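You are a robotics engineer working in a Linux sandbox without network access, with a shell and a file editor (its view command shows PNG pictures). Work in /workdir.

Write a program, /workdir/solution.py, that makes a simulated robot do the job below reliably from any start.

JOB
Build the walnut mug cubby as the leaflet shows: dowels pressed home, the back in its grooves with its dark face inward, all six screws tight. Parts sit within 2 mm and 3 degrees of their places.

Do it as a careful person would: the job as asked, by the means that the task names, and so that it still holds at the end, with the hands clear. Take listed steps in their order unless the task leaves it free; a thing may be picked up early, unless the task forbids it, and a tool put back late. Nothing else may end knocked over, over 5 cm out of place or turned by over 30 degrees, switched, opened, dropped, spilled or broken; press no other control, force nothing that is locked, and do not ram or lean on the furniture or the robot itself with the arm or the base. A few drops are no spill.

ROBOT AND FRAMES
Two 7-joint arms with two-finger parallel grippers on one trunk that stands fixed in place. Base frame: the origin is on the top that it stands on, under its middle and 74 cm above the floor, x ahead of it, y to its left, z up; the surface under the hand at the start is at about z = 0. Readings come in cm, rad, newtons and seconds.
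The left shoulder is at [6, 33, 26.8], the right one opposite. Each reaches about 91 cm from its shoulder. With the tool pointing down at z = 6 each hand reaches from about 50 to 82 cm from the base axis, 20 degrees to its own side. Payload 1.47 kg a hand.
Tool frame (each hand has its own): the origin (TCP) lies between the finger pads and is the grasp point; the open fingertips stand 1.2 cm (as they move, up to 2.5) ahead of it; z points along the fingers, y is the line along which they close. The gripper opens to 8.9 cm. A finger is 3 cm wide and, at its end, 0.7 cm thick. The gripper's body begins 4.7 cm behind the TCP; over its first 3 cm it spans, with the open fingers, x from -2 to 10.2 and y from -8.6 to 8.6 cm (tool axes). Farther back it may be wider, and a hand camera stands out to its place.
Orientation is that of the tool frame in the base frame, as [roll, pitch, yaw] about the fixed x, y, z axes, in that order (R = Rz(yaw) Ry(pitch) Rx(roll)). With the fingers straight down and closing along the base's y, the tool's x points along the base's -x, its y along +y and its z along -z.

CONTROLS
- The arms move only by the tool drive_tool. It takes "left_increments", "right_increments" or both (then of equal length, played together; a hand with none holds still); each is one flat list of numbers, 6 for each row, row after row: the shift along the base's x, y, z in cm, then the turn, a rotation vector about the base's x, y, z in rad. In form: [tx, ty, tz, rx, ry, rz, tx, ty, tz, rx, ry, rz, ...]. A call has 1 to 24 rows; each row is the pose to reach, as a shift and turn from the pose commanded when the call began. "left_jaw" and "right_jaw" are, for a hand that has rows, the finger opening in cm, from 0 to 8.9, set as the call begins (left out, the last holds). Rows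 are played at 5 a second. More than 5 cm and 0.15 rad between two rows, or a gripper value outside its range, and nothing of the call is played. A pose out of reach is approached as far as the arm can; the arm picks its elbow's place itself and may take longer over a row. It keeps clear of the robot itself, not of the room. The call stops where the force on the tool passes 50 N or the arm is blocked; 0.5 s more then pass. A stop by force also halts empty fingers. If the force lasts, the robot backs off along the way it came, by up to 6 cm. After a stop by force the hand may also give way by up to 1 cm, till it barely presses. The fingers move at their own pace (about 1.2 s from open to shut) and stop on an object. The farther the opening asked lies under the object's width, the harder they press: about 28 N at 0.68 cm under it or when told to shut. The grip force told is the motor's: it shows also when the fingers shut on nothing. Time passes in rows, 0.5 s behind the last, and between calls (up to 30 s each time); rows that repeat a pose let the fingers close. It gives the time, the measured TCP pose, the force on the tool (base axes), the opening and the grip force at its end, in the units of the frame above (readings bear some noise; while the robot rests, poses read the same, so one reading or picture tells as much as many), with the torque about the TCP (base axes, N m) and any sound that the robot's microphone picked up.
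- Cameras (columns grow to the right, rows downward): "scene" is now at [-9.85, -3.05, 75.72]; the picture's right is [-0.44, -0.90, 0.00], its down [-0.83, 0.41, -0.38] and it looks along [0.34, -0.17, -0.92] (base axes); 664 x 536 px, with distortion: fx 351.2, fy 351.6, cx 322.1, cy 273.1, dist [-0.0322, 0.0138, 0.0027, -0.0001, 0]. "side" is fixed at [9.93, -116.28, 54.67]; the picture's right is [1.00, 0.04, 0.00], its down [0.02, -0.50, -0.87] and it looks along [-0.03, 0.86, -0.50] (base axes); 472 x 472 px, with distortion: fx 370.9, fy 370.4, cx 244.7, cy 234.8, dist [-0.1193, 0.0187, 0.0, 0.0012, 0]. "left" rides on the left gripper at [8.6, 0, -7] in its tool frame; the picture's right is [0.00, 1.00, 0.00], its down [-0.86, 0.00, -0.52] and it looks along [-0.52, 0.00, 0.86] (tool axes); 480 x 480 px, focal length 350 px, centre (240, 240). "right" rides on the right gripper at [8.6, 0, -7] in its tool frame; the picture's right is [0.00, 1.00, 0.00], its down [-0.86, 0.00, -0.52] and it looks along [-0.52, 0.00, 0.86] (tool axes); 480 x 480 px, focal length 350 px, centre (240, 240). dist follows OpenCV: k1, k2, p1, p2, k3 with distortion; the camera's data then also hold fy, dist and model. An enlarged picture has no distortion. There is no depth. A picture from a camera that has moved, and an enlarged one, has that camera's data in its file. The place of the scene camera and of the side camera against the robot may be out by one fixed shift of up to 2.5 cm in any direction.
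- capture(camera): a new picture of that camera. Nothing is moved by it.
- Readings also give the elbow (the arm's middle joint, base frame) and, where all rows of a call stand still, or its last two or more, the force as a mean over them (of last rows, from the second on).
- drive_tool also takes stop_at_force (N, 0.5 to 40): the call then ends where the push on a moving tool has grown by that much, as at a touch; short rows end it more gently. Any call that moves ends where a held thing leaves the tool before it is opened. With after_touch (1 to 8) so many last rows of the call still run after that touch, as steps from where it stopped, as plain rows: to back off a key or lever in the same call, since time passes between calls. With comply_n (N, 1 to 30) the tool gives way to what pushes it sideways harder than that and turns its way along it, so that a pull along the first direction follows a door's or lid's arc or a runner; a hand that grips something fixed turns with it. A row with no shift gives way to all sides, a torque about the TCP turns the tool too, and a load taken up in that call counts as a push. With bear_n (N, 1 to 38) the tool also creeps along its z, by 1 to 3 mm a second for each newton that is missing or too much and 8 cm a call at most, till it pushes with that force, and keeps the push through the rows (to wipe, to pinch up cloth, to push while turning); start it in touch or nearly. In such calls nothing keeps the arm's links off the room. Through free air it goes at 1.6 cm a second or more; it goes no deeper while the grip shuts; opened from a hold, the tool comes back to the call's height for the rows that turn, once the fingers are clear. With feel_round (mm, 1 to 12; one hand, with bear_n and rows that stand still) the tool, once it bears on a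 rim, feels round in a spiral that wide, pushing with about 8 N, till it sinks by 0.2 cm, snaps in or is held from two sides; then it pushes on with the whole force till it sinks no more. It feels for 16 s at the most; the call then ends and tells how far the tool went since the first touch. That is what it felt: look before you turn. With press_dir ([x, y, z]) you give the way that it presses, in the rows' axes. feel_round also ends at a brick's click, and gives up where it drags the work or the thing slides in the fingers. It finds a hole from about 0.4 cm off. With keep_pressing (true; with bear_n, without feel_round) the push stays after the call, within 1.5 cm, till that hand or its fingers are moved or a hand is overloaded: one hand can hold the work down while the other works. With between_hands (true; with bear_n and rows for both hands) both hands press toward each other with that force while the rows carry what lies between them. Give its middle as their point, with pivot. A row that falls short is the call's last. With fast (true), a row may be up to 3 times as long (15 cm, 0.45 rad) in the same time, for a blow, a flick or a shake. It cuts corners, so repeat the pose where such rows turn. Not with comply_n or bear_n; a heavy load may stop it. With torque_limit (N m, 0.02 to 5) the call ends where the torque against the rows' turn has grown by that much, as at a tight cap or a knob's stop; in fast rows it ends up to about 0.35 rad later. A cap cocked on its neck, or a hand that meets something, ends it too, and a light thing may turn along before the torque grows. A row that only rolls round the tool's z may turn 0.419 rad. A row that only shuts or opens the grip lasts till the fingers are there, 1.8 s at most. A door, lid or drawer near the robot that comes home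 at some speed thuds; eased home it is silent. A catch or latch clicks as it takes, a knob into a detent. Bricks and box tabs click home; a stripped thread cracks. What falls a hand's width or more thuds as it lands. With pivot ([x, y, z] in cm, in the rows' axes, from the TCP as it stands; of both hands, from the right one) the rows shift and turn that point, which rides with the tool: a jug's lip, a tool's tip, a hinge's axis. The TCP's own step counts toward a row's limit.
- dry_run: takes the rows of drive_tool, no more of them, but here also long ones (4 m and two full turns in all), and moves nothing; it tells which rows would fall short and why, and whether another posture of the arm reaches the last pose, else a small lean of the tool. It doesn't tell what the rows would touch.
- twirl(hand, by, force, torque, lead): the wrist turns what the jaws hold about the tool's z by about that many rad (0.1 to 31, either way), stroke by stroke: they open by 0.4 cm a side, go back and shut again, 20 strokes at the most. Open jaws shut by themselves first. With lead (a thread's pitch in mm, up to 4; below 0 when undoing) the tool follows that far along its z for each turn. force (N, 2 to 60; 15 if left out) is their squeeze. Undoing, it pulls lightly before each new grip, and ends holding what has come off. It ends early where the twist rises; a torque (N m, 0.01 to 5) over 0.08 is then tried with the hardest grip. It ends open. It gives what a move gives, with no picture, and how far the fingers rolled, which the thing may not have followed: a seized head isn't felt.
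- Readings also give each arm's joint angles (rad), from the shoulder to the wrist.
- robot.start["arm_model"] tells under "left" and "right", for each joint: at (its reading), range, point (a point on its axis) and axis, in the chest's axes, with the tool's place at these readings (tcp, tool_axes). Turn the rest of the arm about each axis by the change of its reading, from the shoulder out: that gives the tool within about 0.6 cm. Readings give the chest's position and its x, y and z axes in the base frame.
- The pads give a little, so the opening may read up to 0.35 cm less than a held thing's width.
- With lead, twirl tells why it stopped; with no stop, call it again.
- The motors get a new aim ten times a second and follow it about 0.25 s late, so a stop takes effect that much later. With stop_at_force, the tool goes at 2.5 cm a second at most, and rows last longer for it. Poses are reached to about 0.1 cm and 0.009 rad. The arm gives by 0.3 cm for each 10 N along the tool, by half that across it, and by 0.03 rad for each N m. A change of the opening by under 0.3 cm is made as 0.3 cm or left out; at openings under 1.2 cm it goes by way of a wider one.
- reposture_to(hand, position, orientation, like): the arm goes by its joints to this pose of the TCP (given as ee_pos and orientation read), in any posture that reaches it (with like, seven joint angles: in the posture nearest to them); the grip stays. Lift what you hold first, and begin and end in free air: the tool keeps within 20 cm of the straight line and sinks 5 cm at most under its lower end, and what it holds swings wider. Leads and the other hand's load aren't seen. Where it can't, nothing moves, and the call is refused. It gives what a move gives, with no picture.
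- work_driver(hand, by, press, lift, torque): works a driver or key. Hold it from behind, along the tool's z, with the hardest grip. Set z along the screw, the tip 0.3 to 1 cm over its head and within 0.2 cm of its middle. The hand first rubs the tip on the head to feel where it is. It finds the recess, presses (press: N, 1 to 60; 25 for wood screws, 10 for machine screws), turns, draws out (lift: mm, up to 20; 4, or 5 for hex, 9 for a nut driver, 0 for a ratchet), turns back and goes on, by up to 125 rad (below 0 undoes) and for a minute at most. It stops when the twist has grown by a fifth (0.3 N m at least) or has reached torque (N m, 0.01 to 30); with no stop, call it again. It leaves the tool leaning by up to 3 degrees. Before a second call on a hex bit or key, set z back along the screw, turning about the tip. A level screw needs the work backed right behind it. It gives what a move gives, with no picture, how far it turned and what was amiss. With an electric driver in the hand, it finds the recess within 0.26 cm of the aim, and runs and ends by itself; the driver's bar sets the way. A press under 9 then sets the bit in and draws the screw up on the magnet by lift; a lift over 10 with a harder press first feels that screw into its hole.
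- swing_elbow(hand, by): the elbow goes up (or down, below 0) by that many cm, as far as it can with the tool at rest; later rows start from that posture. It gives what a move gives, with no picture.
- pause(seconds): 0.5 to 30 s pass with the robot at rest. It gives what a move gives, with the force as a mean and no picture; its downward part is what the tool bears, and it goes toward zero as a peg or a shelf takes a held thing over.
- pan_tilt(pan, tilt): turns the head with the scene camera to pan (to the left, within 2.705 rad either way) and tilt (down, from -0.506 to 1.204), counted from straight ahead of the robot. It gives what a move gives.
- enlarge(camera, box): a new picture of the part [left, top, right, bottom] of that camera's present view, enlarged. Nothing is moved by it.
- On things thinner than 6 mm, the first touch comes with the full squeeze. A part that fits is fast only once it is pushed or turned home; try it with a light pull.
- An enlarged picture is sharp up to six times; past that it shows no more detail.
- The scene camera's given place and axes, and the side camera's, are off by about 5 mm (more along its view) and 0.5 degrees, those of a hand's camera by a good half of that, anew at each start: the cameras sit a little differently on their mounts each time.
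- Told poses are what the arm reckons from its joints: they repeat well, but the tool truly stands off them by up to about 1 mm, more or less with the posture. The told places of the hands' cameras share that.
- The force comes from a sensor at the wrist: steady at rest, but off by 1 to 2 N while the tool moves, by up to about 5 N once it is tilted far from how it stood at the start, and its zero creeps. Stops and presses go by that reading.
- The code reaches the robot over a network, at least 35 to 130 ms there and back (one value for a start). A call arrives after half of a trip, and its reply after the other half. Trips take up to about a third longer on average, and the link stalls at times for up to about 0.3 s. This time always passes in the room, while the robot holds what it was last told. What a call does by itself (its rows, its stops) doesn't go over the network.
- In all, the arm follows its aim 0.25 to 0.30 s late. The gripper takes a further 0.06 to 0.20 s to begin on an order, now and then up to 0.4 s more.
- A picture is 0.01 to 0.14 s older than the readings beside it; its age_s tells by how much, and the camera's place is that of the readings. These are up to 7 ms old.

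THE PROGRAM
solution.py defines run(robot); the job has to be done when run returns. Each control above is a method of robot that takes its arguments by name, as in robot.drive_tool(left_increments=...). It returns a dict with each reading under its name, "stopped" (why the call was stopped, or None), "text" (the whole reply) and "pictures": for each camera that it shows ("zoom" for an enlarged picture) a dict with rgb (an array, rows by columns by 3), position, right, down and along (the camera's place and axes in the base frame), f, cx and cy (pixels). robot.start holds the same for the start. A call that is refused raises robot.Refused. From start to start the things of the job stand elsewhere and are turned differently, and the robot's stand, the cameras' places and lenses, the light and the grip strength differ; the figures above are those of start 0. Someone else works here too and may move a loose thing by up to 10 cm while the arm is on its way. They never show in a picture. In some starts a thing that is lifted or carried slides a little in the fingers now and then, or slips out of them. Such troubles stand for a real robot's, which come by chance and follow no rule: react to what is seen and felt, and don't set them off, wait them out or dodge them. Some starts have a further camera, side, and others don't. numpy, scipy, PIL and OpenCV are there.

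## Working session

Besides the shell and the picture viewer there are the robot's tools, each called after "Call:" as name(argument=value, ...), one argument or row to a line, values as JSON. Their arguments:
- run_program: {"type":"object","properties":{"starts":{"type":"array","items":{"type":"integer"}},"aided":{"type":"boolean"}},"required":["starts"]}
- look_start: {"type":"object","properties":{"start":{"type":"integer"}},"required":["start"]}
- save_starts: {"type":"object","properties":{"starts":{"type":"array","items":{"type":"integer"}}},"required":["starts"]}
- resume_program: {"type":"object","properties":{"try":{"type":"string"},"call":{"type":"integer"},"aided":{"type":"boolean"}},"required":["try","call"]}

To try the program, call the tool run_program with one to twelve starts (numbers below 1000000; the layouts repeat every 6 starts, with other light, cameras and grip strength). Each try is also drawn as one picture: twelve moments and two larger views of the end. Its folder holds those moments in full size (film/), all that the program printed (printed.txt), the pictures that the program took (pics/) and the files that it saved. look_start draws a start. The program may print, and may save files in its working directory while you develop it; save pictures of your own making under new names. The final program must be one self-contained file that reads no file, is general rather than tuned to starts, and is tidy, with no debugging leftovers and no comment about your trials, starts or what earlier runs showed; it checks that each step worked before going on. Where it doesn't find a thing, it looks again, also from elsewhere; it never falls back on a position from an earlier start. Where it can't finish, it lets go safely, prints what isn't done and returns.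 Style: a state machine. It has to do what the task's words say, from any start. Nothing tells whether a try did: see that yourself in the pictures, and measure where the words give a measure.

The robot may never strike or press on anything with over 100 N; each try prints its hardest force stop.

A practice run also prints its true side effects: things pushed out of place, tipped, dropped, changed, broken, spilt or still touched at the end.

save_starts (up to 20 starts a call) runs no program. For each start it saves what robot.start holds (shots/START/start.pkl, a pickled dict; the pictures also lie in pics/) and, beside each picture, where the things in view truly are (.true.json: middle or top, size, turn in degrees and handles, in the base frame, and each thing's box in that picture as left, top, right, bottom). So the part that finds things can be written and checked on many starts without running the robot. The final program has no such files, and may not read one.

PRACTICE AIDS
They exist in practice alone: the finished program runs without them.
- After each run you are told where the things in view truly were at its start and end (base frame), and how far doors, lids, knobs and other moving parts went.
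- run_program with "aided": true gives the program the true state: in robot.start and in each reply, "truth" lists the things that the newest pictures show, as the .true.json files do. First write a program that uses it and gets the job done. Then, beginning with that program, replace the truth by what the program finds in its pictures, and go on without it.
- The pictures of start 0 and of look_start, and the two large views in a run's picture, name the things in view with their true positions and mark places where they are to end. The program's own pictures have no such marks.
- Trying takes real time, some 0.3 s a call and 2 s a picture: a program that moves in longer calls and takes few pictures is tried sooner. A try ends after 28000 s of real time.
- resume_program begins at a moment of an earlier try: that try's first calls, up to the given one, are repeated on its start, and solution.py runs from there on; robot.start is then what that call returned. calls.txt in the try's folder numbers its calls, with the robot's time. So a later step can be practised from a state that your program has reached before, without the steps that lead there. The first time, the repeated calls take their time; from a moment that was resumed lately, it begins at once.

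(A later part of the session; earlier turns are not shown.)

```bash
cd /workdir/dev; ls; wc -l a_core.py kit.py b_vision.py c_table.py d_job.py model.py xp.py; cat mk.sh
```

```text
a_core.py
b_vision.py
brief.sh
c_table.py
d_job.py
hop.py
hop.sh
kit.py
last.sh
lastv.py
mk.sh
model.py
mont.py
off.py
old
sub.py
t.py
t.sh
t2.py
t3.py
t4.py
up.txt
xp.py
  585 a_core.py
   62 kit.py
  340 b_vision.py
  220 c_table.py
  708 d_job.py
    1 model.py
   78 xp.py
 1994 total
#!/bin/bash
cd /workdir/dev; cat a_core.py kit.py b_vision.py c_table.py d_job.py model.py xp.py "$@" > /workdir/solution.py
```

```bash
cd /workdir/dev; cat a_core.py
```

```text
"""Builds the walnut mug cubby: dowels, sides, divider, back, top and six screws, in the leaflet's order.

Lengths are in cm, angles in rad, forces in N. A pose is a 4 x 4 matrix in the base frame.
"""
from collections import Counter

import cv2
import numpy as np
from scipy import ndimage
from scipy.optimize import least_squares

X, Y, Z = np.eye(3)
rad = np.radians


class Trouble(Exception):
    """A step did not work out."""


class Lost(Trouble):
    """A thing has left the fingers."""


# ---------------------------------------------------------------- poses

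def unit(v):
    v = np.asarray(v, float)
    return v / np.linalg.norm(v)


def turn(vector):
    return cv2.Rodrigues(np.array(vector, float))[0]


def turn_vector(R):
    skew = np.array([R[2, 1] - R[1, 2], R[0, 2] - R[2, 0], R[1, 0] - R[0, 1]]) / 2
    sine, cosine = np.linalg.norm(skew), (np.trace(R) - 1) / 2
    if sine < 1e-4:
        return skew if cosine > 0 else cv2.Rodrigues(np.array(R, float))[0].ravel()
    return skew / sine * np.arctan2(sine, cosine)


def nearest_rotation(M):
    U, _, V = np.linalg.svd(M)
    return U @ V


def pose(point=(0, 0, 0), R=np.eye(3)):
    T = np.eye(4)
    T[:3, :3], T[:3, 3] = R, point
    return T


def flat(x, y, yaw, z=0.0):
    return pose((x, y, z), turn(yaw * Z))


def yaw_of(T):
    return np.arctan2(T[1, 0], T[0, 0])


def wrap(angle):
    return (angle + np.pi) % (2 * np.pi) - np.pi


def inverse(T):
    return pose(-T[:3, :3].T @ T[:3, 3], T[:3, :3].T)


def apply(T, points):
    return np.asarray(points, float) @ T[:3, :3].T + T[:3, 3]


def shifted(T, by):
    return pose(T[:3, 3] + by, T[:3, :3])


def drawn_back(T, by):
    """A tool pose moved back along its fingers."""
    return T @ pose((0, 0, -by))


def turned(T, vector, about):
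    R = turn(vector)
    return pose(about + R @ (T[:3, 3] - about), R @ T[:3, :3])


def aimed(point, along, camera_side):
    """The tool pose at a point, with the fingers along one direction and the camera toward another."""
    z = unit(along)
    x = unit(np.asarray(camera_side, float) - z * (z @ camera_side))
    return pose(point, np.c_[x, np.cross(z, x), z])


def viewpoint(eye, target, up):
    """The tool pose that has its camera at the eye, looking at the target, with `up` at the top of the picture."""
    along = unit(np.asarray(target, float) - eye)
    down = -unit(np.asarray(up, float) - along * (along @ up))
    return pose(eye, np.c_[np.cross(down, along), down, along]) @ inverse(MOUNT)


def difference(A, B):
    """The shift and the turn, in base axes, that take pose A to pose B."""
    return np.r_[B[:3, 3] - A[:3, 3], turn_vector(B[:3, :3] @ A[:3, :3].T)]


def moved(T, step):
    return pose(T[:3, 3] + step[:3], turn(step[3:]) @ T[:3, :3])


def between(A, B, shift, angle):
    """Evenly spaced poses after A up to B, at most this far apart."""
    step = difference(A, B)
    count = int(max(1, np.ceil(np.linalg.norm(step[:3]) / shift), np.ceil(np.linalg.norm(step[3:]) / angle)))
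    return [moved(A, step * (i + 1) / count) for i in range(count)]


def from_angles(point, angles):
    return pose(point, turn(angles[2] * Z) @ turn(angles[1] * Y) @ turn(angles[0] * X))


def to_angles(T):
    yaw = yaw_of(T)
    R = turn(-yaw * Z) @ T[:3, :3]
    return [float(np.arctan2(-R[1, 2], R[1, 1])), float(np.arctan2(-R[2, 0], R[0, 0])), float(yaw)]


def floats(values):
    return [float(v) for v in np.ravel(values)]


# ---------------------------------------------------------------- the robot's shape

MOUNT = pose((8.6, 0.0, -6.95), nearest_rotation(np.array([[0, 1, 0], [-.856, 0, -.517], [-.517, 0, .856]]).T))
FRAME, FOCAL = 480, 350
TIP = 2.55
WIDE_OPEN = 8.9
MAST = [(pose((0, 0, 3.5)), (5, 5, 3.5)), (pose((0, 0, 8.5)), (4, 2.8, 1.5)), (pose((-1, 0, 10.4)), (8.4, 2.7, 0.8)),
        (pose((-4.5, 0, 43), turn(-0.185 * Y)), (2.2, 2.2, 34))]
WALL = [(pose((79, 0, 50)), (10, 200, 100))]


def hand_balls(opening):
    """Balls (x, y, z, radius in the tool frame) that cover the gripper and its camera."""
    balls = [(0, 0, -15, 4.2), (-4, 0, -10.3, 2.6), (9.6, 0, -8.5, 2.1), (6.3, 0, -11, 1.5)]
    for s in (-1, 1):
        finger = s * (opening / 2 + 0.6)
        balls += [(0.4, 2.2 * s, -7.6, 3.3), (0.2, 1.2 * s, -11.5, 3.9), (0, s * (4.2 + 0.4 * opening), -5.3, 1.5),
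                  (0, finger, -1.8, 1.6), (0, finger, 1.0, 1.6)]
    return np.array(balls, float)


def box_balls(T, half, spacing=2.5):
    """Balls that fill a board or a bar."""
    radius = min(half)
    axes = [np.linspace(radius - h, h - radius, int(np.ceil(2 * (h - radius) / spacing)) + 1) for h in half]
    points = np.stack(np.meshgrid(*axes), -1).reshape(-1, 3)
    return np.c_[apply(T, points), np.full(len(points), radius + 0.2)]


def box_distance(points, T, half):
    outside = np.abs((points - T[:3, 3]) @ T[:3, :3]) - half
    return np.linalg.norm(np.maximum(outside, 0), axis=-1) + np.minimum(outside.max(-1), 0)


def ball_gap(points, radii, other_points, other_radii):
    apart = np.linalg.norm(points[..., :, None, :] - other_points[..., None, :, :], axis=-1)
    return (apart - radii[:, None] - other_radii).min((-1, -2))


class Arm:
    """Kinematics of one arm, for many postures at once."""

    def __init__(self, model, chest):
        self.zero = np.array(model["at"])
        self.low, self.high = np.array(model["range"]).T
        self.points = apply(chest, model["point"])
        self.axes = np.array([unit(a) for a in model["axis"]]) @ chest[:3, :3].T
        self.tool = chest @ pose(model["tcp"], nearest_rotation(np.array(model["tool_axes"]).T))
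        self.skew = np.array([np.cross(np.eye(3), a) for a in self.axes])
        self.shoulder = self.points[0]
        shoulder, _, upper, elbow, wrist, _, flange = self.points
        fore = wrist + self.axes[4] * ((elbow - wrist) @ self.axes[4])
        along, up = self.tool[:3, 2], unit(upper - shoulder)
        inward, outward = np.sign(shoulder[1]) * self.axes[[1, 3]] * [[-1], [1]]
        balls = [(0, shoulder * (1, 1, f), 5.3) for f in (0.1, 0.35, 0.6, 0.8, 1.0)] + [(0, shoulder + 4.5 * inward, 5.3)]
        self.column = len(balls)
        balls += [(1, shoulder + a * inward + b * up, 5.3) for a, b in ((8.8, 0), (8.8, 6), (7.5, 11), (0, 12), (0, 18), (0, 24))]
        self.root = len(balls)
        balls += [(2, elbow + a * outward, 5.5) for a in (-1.5, 3.5, 8.5)]
        balls += [(3, fore + 8 * outward + f * (wrist - fore), 4.8) for f in (0.05, 0.25)]
        balls += [(4, fore + f * (wrist - fore), 5.3) for f in (0.25, 0.43, 0.62, 0.8)]
        self.outer = len(balls)
        balls += [(4, wrist + s * self.axes[5], 5.0) for s in (-3, 3)]
        balls += [(5, flange - d * along, 4.3) for d in (12, 8, 4)]
        self.ball_links, self.ball_points, self.ball_radii = (np.array(v) for v in zip(*balls))

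    def links(self, Q):
        R, t = np.tile(np.eye(3), (len(Q), 1, 1)), np.zeros((len(Q), 3))
        turns, shifts = [], []
        for point, K, change in zip(self.points, self.skew, (Q - self.zero).T):
            pivot = R @ point + t
            R = R @ (np.eye(3) + np.sin(change)[:, None, None] * K + (1 - np.cos(change))[:, None, None] * (K @ K))
            t = pivot - R @ point
            turns.append(R)
            shifts.append(t)
        return np.stack(turns, 1), np.stack(shifts, 1)

    def forward(self, q):
        R, t = self.links(np.array([q]))
        return pose(t[0, -1], R[0, -1]) @ self.tool

    def balls(self, Q, on_tool):
        R, t = self.links(np.atleast_2d(Q))
        arm = np.einsum("nbij,bj->nbi", R[:, self.ball_links], self.ball_points) + t[:, self.ball_links]
        hand = np.einsum("nij,bj->nbi", R[:, -1], apply(self.tool, on_tool[:, :3])) + t[:, -1, None]
        return np.concatenate([arm, hand], 1), np.r_[self.ball_radii, on_tool[:, 3]]

    def room(self, Q):
        """How far each posture stays from the joints' limits; the elbow may come closer to its own."""
        return (np.minimum(Q - self.low, self.high - Q) + (0, 0, 0, 0.17, 0, 0, 0)).min(1)

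    def solve(self, T, Q, steps, free=np.ones(7)):
        """Moves the postures Q toward the pose T; also tells which of them get there."""
        Q = np.array(Q, float)
        for _ in range(steps):
            R, t = self.links(Q)
            tcp, axes = R[:, -1] @ self.tool[:3, 3] + t[:, -1], R[:, -1] @ self.tool[:3, :3]
            twist = np.cross(axes.transpose(0, 2, 1), T[:3, :3].T).sum(1) / 2
            error = np.c_[(T[:3, 3] - tcp) / 30, twist]
            A = np.einsum("nkij,kj->nki", R, self.axes)
            P = np.einsum("nkij,kj->nki", R, self.points) + t
            J = np.concatenate([np.cross(A, tcp[:, None] - P) / 30, A], 2) * free[:, None]
            move = (J @ np.linalg.solve(J.transpose(0, 2, 1) @ J + 1e-3 * np.eye(6), error[..., None]))[..., 0]
            move *= np.minimum(1, 0.5 / (np.abs(move).max(1) + 1e-9))[:, None]
            Q = np.clip(Q + move, self.low + 0.03, self.high - 0.03)
        upright = np.einsum("nij,ij->n", axes, T[:3, :3]) > 2
        return Q, upright & (np.linalg.norm(error, axis=1) < 2e-3)

    def postures(self, T):
        """Distinct postures that reach the pose T with the elbow up and the wrist bent the usual way."""
        rng = np.random.default_rng(0)
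        seeds = rng.uniform([-1.8, -0.9, 0, 1.2, -2.6, 0.5, -2.8], [1.8, 0.8, 0, 2.8, 2.6, 2.4, 2.8], (70, 7))
        seeds[:, 2] = np.resize([0, 0, 0, 0.4, -0.4], len(seeds))
        Q, good = self.solve(T, seeds, 30, np.array([1, 1, 0, 1, 1, 1, 1.0]))
        found = []
        for q in Q[good & (Q[:, 5] > 0.2) & (Q[:, 3] > 0.6) & (np.abs(Q[:, 0]) < 2.3)]:
            if all(np.abs(q - other).max() > 0.1 for other in found):
                found.append(q)
        return np.array(found).reshape(-1, 7)


class Hand:
    """One arm with its gripper and camera: it plans its ways and makes the robot's calls."""

    def __init__(self, cell, name):
        start = cell.robot.start
        chest = pose(start["chest position"], nearest_rotation(np.array(start["chest axes"]).T))
        self.cell, self.name = cell, name
        self.arm = Arm(cell.arm_model[name], chest)
        self.base = self.arm.shoulder * (1, 1, 0)
        self.side = np.sign(self.base[1])
        self.held, self.load = None, np.zeros((0, 4))
        self.camera_error, self.table_colour = np.eye(4), np.ones(3)
        self.rng = np.random.default_rng(1)
        self.aim = self.T

    def reading(self, key):
        return np.array(self.cell.reply[f"{self.name}_{key}"], float)

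    @property
    def T(self):
        return from_angles(self.reading("ee_pos"), self.reading("orientation"))

    @property
    def q(self):
        return self.reading("joint angles")

    @property
    def opening(self):
        return float(self.reading("opening"))

    @property
    def force(self):
        return self.reading("wrist_force")

    @property
    def other(self):
        return next(hand for hand in self.cell.hands if hand is not self)

    def carry(self, T=None, half=None):
        """Notes the box, in the tool frame, that the hand holds; without one, that it holds nothing."""
        self.held, self.load = (None, np.zeros((0, 4))) if T is None else ((T, half), box_balls(T, half))

    def outline(self, Q):
        return self.arm.balls(Q, np.r_[hand_balls(self.opening), self.load])

    # planning

    def clearance(self, Q, touching=False):
        """The least gap to anything for each posture; with touching, the fingers and the load don't count."""
        arm = self.arm
        points, radii = self.outline(Q)
        body = len(arm.ball_radii) + len(hand_balls(0))
        if touching:
            keep = np.r_[np.ones(len(arm.ball_radii), bool), hand_balls(0)[:, 2] < -7]
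            points, radii = points[:, :body][:, keep], radii[:body][keep]
        moving, moving_radii = points[:, arm.column:], radii[arm.column:]
        slack = 2.7 * (np.arange(arm.column, len(radii)) < arm.root)  # the shoulder keeps to its way exactly
        gap = (moving[..., 2] - moving_radii).min(1)
        for T, half in self.cell.obstacles():
            gap = np.minimum(gap, (box_distance(moving, T, half) - moving_radii + slack).min(1))
        other, other_radii = self.other.outline(self.other.q)
        if touching:
            other, other_radii = other[:, :body], other_radii[:body]
        gap = np.minimum(gap, ball_gap(moving, moving_radii, other, other_radii))
        root = slice(0, arm.root)
        gap = np.minimum(gap, ball_gap(points[:, arm.outer:], radii[arm.outer:], points[:, root], radii[root]) + 1)
        if len(radii) > body:
            fore = slice(arm.root, arm.outer + 2)
            gap = np.minimum(gap, ball_gap(points[:, body:], radii[body:], points[:, fore], radii[fore]))
        return gap

    def strain(self, Q):
        """For each posture, how hard the load's weight turns it between the pads, against what they hold safely."""
        if not self.held:
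            return np.zeros(len(Q))
        (T, half), down = self.held, -(self.arm.links(Q)[0][:, -1] @ self.arm.tool[:3, :3])[:, 2]
        return np.abs(np.cross(T[:3, 3], down)[:, 1]) * np.prod(half) / min(half) / 400

    def rate(self, poses):
        """The best posture for the first pose from which straight moves reach the others, and its cost."""
        arm = self.arm
        Q = arm.postures(poses[0])
        if not len(Q):
            return None, np.inf
        cost = 2.5 * np.abs(Q[:, 2]) + 0.1 * np.abs(Q - self.q).sum(1) + 2 * np.maximum(np.abs(Q[:, 1]) - 1.2, 0)
        gap, room, now = self.clearance(Q), arm.room(Q), Q
        cost[gap < 0.2] = np.inf
        for A, B in zip(poses, poses[1:]):
            for T in between(A, B, 4.0, 0.2):
                now, good = arm.solve(T, now, 6)
                near = self.clearance(now, touching=True)
                cost[~good | (near < -0.3)] = np.inf
                gap, room = np.minimum(gap, near + 1), np.minimum(room, arm.room(now))
        cost += 0.5 * np.maximum(2.5 - gap, 0) + 8 * np.maximum(0.25 - room, 0)
        best = int(np.argmin(cost))
        return Q[best], cost[best]

    def choose(self, options, good_enough=0.9):
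        """The index of the best of some pose sequences; earlier ones are preferred."""
        costs = []
        for poses in options:
            costs.append(self.rate(poses)[1] + 0.1 * len(costs))
            if costs[-1] < good_enough:
                break
        if not np.isfinite(min(costs)):
            raise Trouble(f"the {self.name} hand can't reach its place")
        return int(np.argmin(costs))

    def path(self, goal, margins):
        """Postures from the present one to the goal with free straight ways between them."""
        start, arm = self.q, self.arm
        ends = np.array([start, goal])
        end_gaps, most_strain = self.clearance(ends), max(1, *self.strain(ends) + 0.15)

        def free(a, b, margin):
            Q = np.linspace(a, b, int(np.abs(b - a).max() / 0.04) + 2)
            if self.strain(Q).max() > most_strain:
                return False
            from_ends = np.abs(Q[:, None] - ends).max(2)
            need = np.minimum(margin, (end_gaps - 0.15 + 6 * np.maximum(from_ends - 0.05, 0)).min(1))
            return all((self.clearance(Q[k::3]) >= need[k::3]).all() for k in range(min(3, len(Q))))

        def raised(q, height):
            T = arm.forward(q)
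            if T[2, 3] > height - 2:
                return []
            Q, good = arm.solve(shifted(T, (height - T[2, 3]) * Z), [q], 25)
            return [Q[0]] if good[0] and Q[0, 5] > 0.2 else []

        for margin in margins:
            for height in (0, 16, 28, 38, 50):
                way = [start, *raised(start, height), *raised(goal, height), goal]
                if all(free(a, b, margin) for a, b in zip(way, way[1:])):
                    if len(way) > 2 and free(way[0], way[2], margin):
                        del way[1]
                    return way
        return self.wander(start, goal, lambda a, b: free(a, b, 2.5))

    def wander(self, start, goal, free):
        """Grows a tree of postures from either end until they meet, and shortens the way through them."""
        trees = [[(start, None)], [(goal, None)]]
        for k in range(700):
            spread = (0.3 + k / 400) * np.array([1, .7, .1, 1, .6, .6, .8])
            sample = start + self.rng.random() * (goal - start) + self.rng.normal(size=7) * spread
            sample, tips = np.clip(sample, self.arm.low + 0.1, self.arm.high - 0.1), []
            sample[5] = max(sample[5], 0.4)
            for tree in trees:
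                node = min(tree, key=lambda n: np.linalg.norm(n[0] - sample))
                reach = np.linalg.norm(sample - node[0])
                if free(node[0], sample):
                    tree.append((sample, node))
                    tips.append(tree[-1])
                elif reach > 0.35 and free(node[0], part := node[0] + (sample - node[0]) * 0.35 / reach):
                    tree.append((part, node))
            if len(tips) == 2:
                break
        else:
            raise Trouble(f"the {self.name} hand finds no free way")
        halves = [[], []]
        for half, node in zip(halves, tips):
            while node is not None:
                half.append(node[0])
                node = node[1]
        way = halves[0][::-1] + halves[1][1:]
        for _ in range(40):
            i = self.rng.integers(1, len(way) - 1)
            middle = way[i] + self.rng.uniform(0.2, 0.6) * ((way[i - 1] + way[i + 1]) / 2 - way[i])
            if len(way) > 3 and free(way[i - 1], way[i + 1]):
                del way[i]
            elif free(way[i - 1], middle) and free(middle, way[i + 1]):
                way[i] = middle
        return way

    # moving

    def travel(self, T, *then):
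        """Goes through free air to T, in a posture from which straight moves reach the further poses."""
        goal, cost = self.rate([T, *then])
        if not np.isfinite(cost):
            raise Trouble(f"the {self.name} hand can't reach its place")
        self.take_posture(goal)
        return goal

    def take_posture(self, goal):
        for margins in ((4.0, 2.5), (4.0, 2.5), (7.0, 5.0, 2.5), (9.0, 6.0, 2.5)):
            way = self.path(np.array(goal), margins)
            if all(self.sweep(q) for q in way[1:]):
                return
        raise Trouble(f"the {self.name} hand doesn't get to its place")

    def sweep(self, goal):
        """Leads the tool along the way on which all joints turn evenly to this posture.

        The arm lets its elbow drift as it goes, so the elbow is set right wherever that comes to much."""
        pace, swing = (3.0, 0.11) if len(self.load) else (4.5, 0.14)
        poses = [self.arm.forward(q) for q in np.linspace(self.q, goal, 31)]
        steps = np.array([difference(A, B) for A, B in zip(poses, poses[1:])])
        effort = np.maximum(np.linalg.norm(steps[:, :3], axis=1) / pace, np.linalg.norm(steps[:, 3:], axis=1) / swing)
        effort = np.r_[0, np.cumsum(effort + 1e-6)]
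        marks = np.interp(np.linspace(0, effort[-1], int(1.05 * effort[-1]) + 2)[1:], effort, np.linspace(0, 1, 31))
        rows, drifted = [], self.q
        for k, q in enumerate(self.q + np.outer(marks, goal - self.q), 1):
            rows.append(self.arm.forward(q))
            drifted = self.arm.solve(rows[-1], [drifted], 3)[0][0]
            if k == len(marks) or self.stray(drifted, q) > 1:
                stopped = self.follow(rows, 4.9, 0.149)
                if stopped and "force" in stopped:
                    raise Trouble(f"the {self.name} hand met something on its way")
                if not stopped and self.stray(self.q, q) > (1 if k == len(marks) else 0.7):
                    self.reposture(q)
                if stopped or self.stray(self.q, q) > 1.3:
                    return False
                rows, drifted = [], self.q
        return True

    def stray(self, q, planned):
        """How far a posture is from the planned one with the same pose of the tool, against what does no harm."""
        here, there = self.outline([q, planned])[0]
        return max(np.linalg.norm(here - there, axis=1).max() / 8, np.abs(q - planned)[3:].max() / 0.6)

    def reposture(self, q):
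        T = self.arm.forward(q)
        try:
            self.cell.call("reposture_to", hand=self.name, position=floats(T[:3, 3]), orientation=to_angles(T),
                           like=floats(q))
            self.aim = self.T
        except self.cell.robot.Refused:
            pass

    def drive(self, poses, **options):
        """One call of drive_tool through these poses; gives the reason why it fell short, or None."""
        options[f"{self.name}_increments"] = floats([difference(self.aim, T) for T in poses])
        stopped = self.cell.call("drive_tool", **options)["stopped"]
        off, free = difference(self.T, poses[-1]), "bear_n" not in options and np.linalg.norm(self.force) < 15
        if not stopped and free and (np.linalg.norm(off[:3]) > 1.5 or np.linalg.norm(off[3:]) > 0.1):
            stopped = "out of reach"
        self.aim = self.T if stopped or "bear_n" in options else poses[-1]
        return stopped

    def follow(self, poses, pace=3.0, swing=0.1, **options):
        """Goes straight from pose to pose, at most `pace` cm and `swing` rad a row."""
        rows = [T for A, B in zip([self.aim, *poses], poses) for T in between(A, B, pace, swing)]
        for batch in np.array_split(rows, (len(rows) + 23) // 24):
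            stopped = self.drive(batch, **options)
            if stopped:
                return stopped
        return None

    def line(self, T, pace=3.0, swing=0.1):
        """Goes straight to T through free air and makes up for what it falls short."""
        stopped = self.follow([T], pace, swing)
        for _ in range(2):
            off = difference(self.T, T)
            if stopped or (np.linalg.norm(off[:3]) < 0.13 and np.linalg.norm(off[3:]) < 0.012):
                break
            self.aim = self.T
            stopped = self.follow([T], pace, swing)
        if stopped:
            raise Trouble(f"the {self.name} hand was stopped: {stopped}")

    def touch(self, T, force, pace=0.5):
        """Goes straight toward T; tells whether something stopped it before."""
        return bool(self.follow([T], pace, 0.03, stop_at_force=force))

    def wiggle(self, T, sway):
        """Goes slowly to T while swaying to and fro."""
        step = difference(self.aim, T)
        self.drive([shifted(moved(self.aim, step * k / 24), np.sin(k * np.pi / 3) * sway) for k in range(1, 25)])

    def bear(self, force, direction, seconds=2.0, **options):
        return self.drive([self.aim] * min(24, int(5 * seconds)), bear_n=force, press_dir=floats(direction), **options)

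    def jaw(self, opening):
        self.drive([self.aim], **{f"{self.name}_jaw": float(opening)})

    def grasp(self, width):
        """Shuts the fingers; tells whether they hold something of this width."""
        self.jaw(0)
        return max(width - 0.36, 0.4 * width) < self.opening < width + 0.2

    def release(self, opening):
        self.carry()
        self.jaw(opening)

    def rise(self, by, pace=3.0):
        self.line(shifted(self.aim, by * Z), pace)

    def look(self, points=None, border=1.5):
        """A picture of this hand's camera; with points, of the part that holds them, enlarged."""
        self.cell.call("pause", seconds=0.5)
        if points is not None:
            in_camera = apply(inverse(self.T @ MOUNT), np.reshape(points, (-1, 3)))
            depth = np.maximum(in_camera[:, 2:], 1)
            pixels, reach = FRAME / 2 + FOCAL * in_camera[:, :2] / depth, FOCAL * border / depth
            low, high = np.clip([(pixels - reach).min(0), (pixels + reach).max(0)], 0, FRAME)
            size = max((high - low).max(), FRAME / 6)
            if size < 0.8 * FRAME:
                corner = np.clip((low + high - size) / 2, 0, FRAME - size)
                box = [int(v) for v in (*corner, *(corner + size))]
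                return self.view(self.cell.call("enlarge", camera=self.name, box=box)["pictures"]["zoom"])
        return self.view(self.cell.call("capture", camera=self.name)["pictures"][self.name])

    def view(self, picture):
        return View(picture, self.camera_error, self.table_colour, self.opening)

    def tool_in(self, view):
        """This hand's pose when a picture was just taken; its own camera tells that most exactly."""
        return view.tool if np.linalg.norm((view.tool - self.T)[:3, 3]) < 1 else self.T


class Cell:
    """The robot with both hands, and the boxes that they must keep clear of."""

    def __init__(self, robot):
        self.robot, self.reply = robot, robot.start
        self.arm_model = robot.start["arm_model"]
        self.boxes = {"mast": MAST, "wall": WALL}
        self.hands = [Hand(self, "left"), Hand(self, "right")]

    def call(self, name, **arguments):
        reply = getattr(self.robot, name)(**arguments)
        if "left_ee_pos" in reply:
            self.reply = reply
        for hand in self.hands:
            if hand.held and hand.opening < 0.8 * min(hand.held[1]):
                hand.carry()
                hand.aim = hand.T
                raise Lost(f"what the {hand.name} hand held has slipped out")
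        return reply

    def obstacles(self):
        return [(T, np.array(half)) for boxes in self.boxes.values() for T, half in boxes]
```

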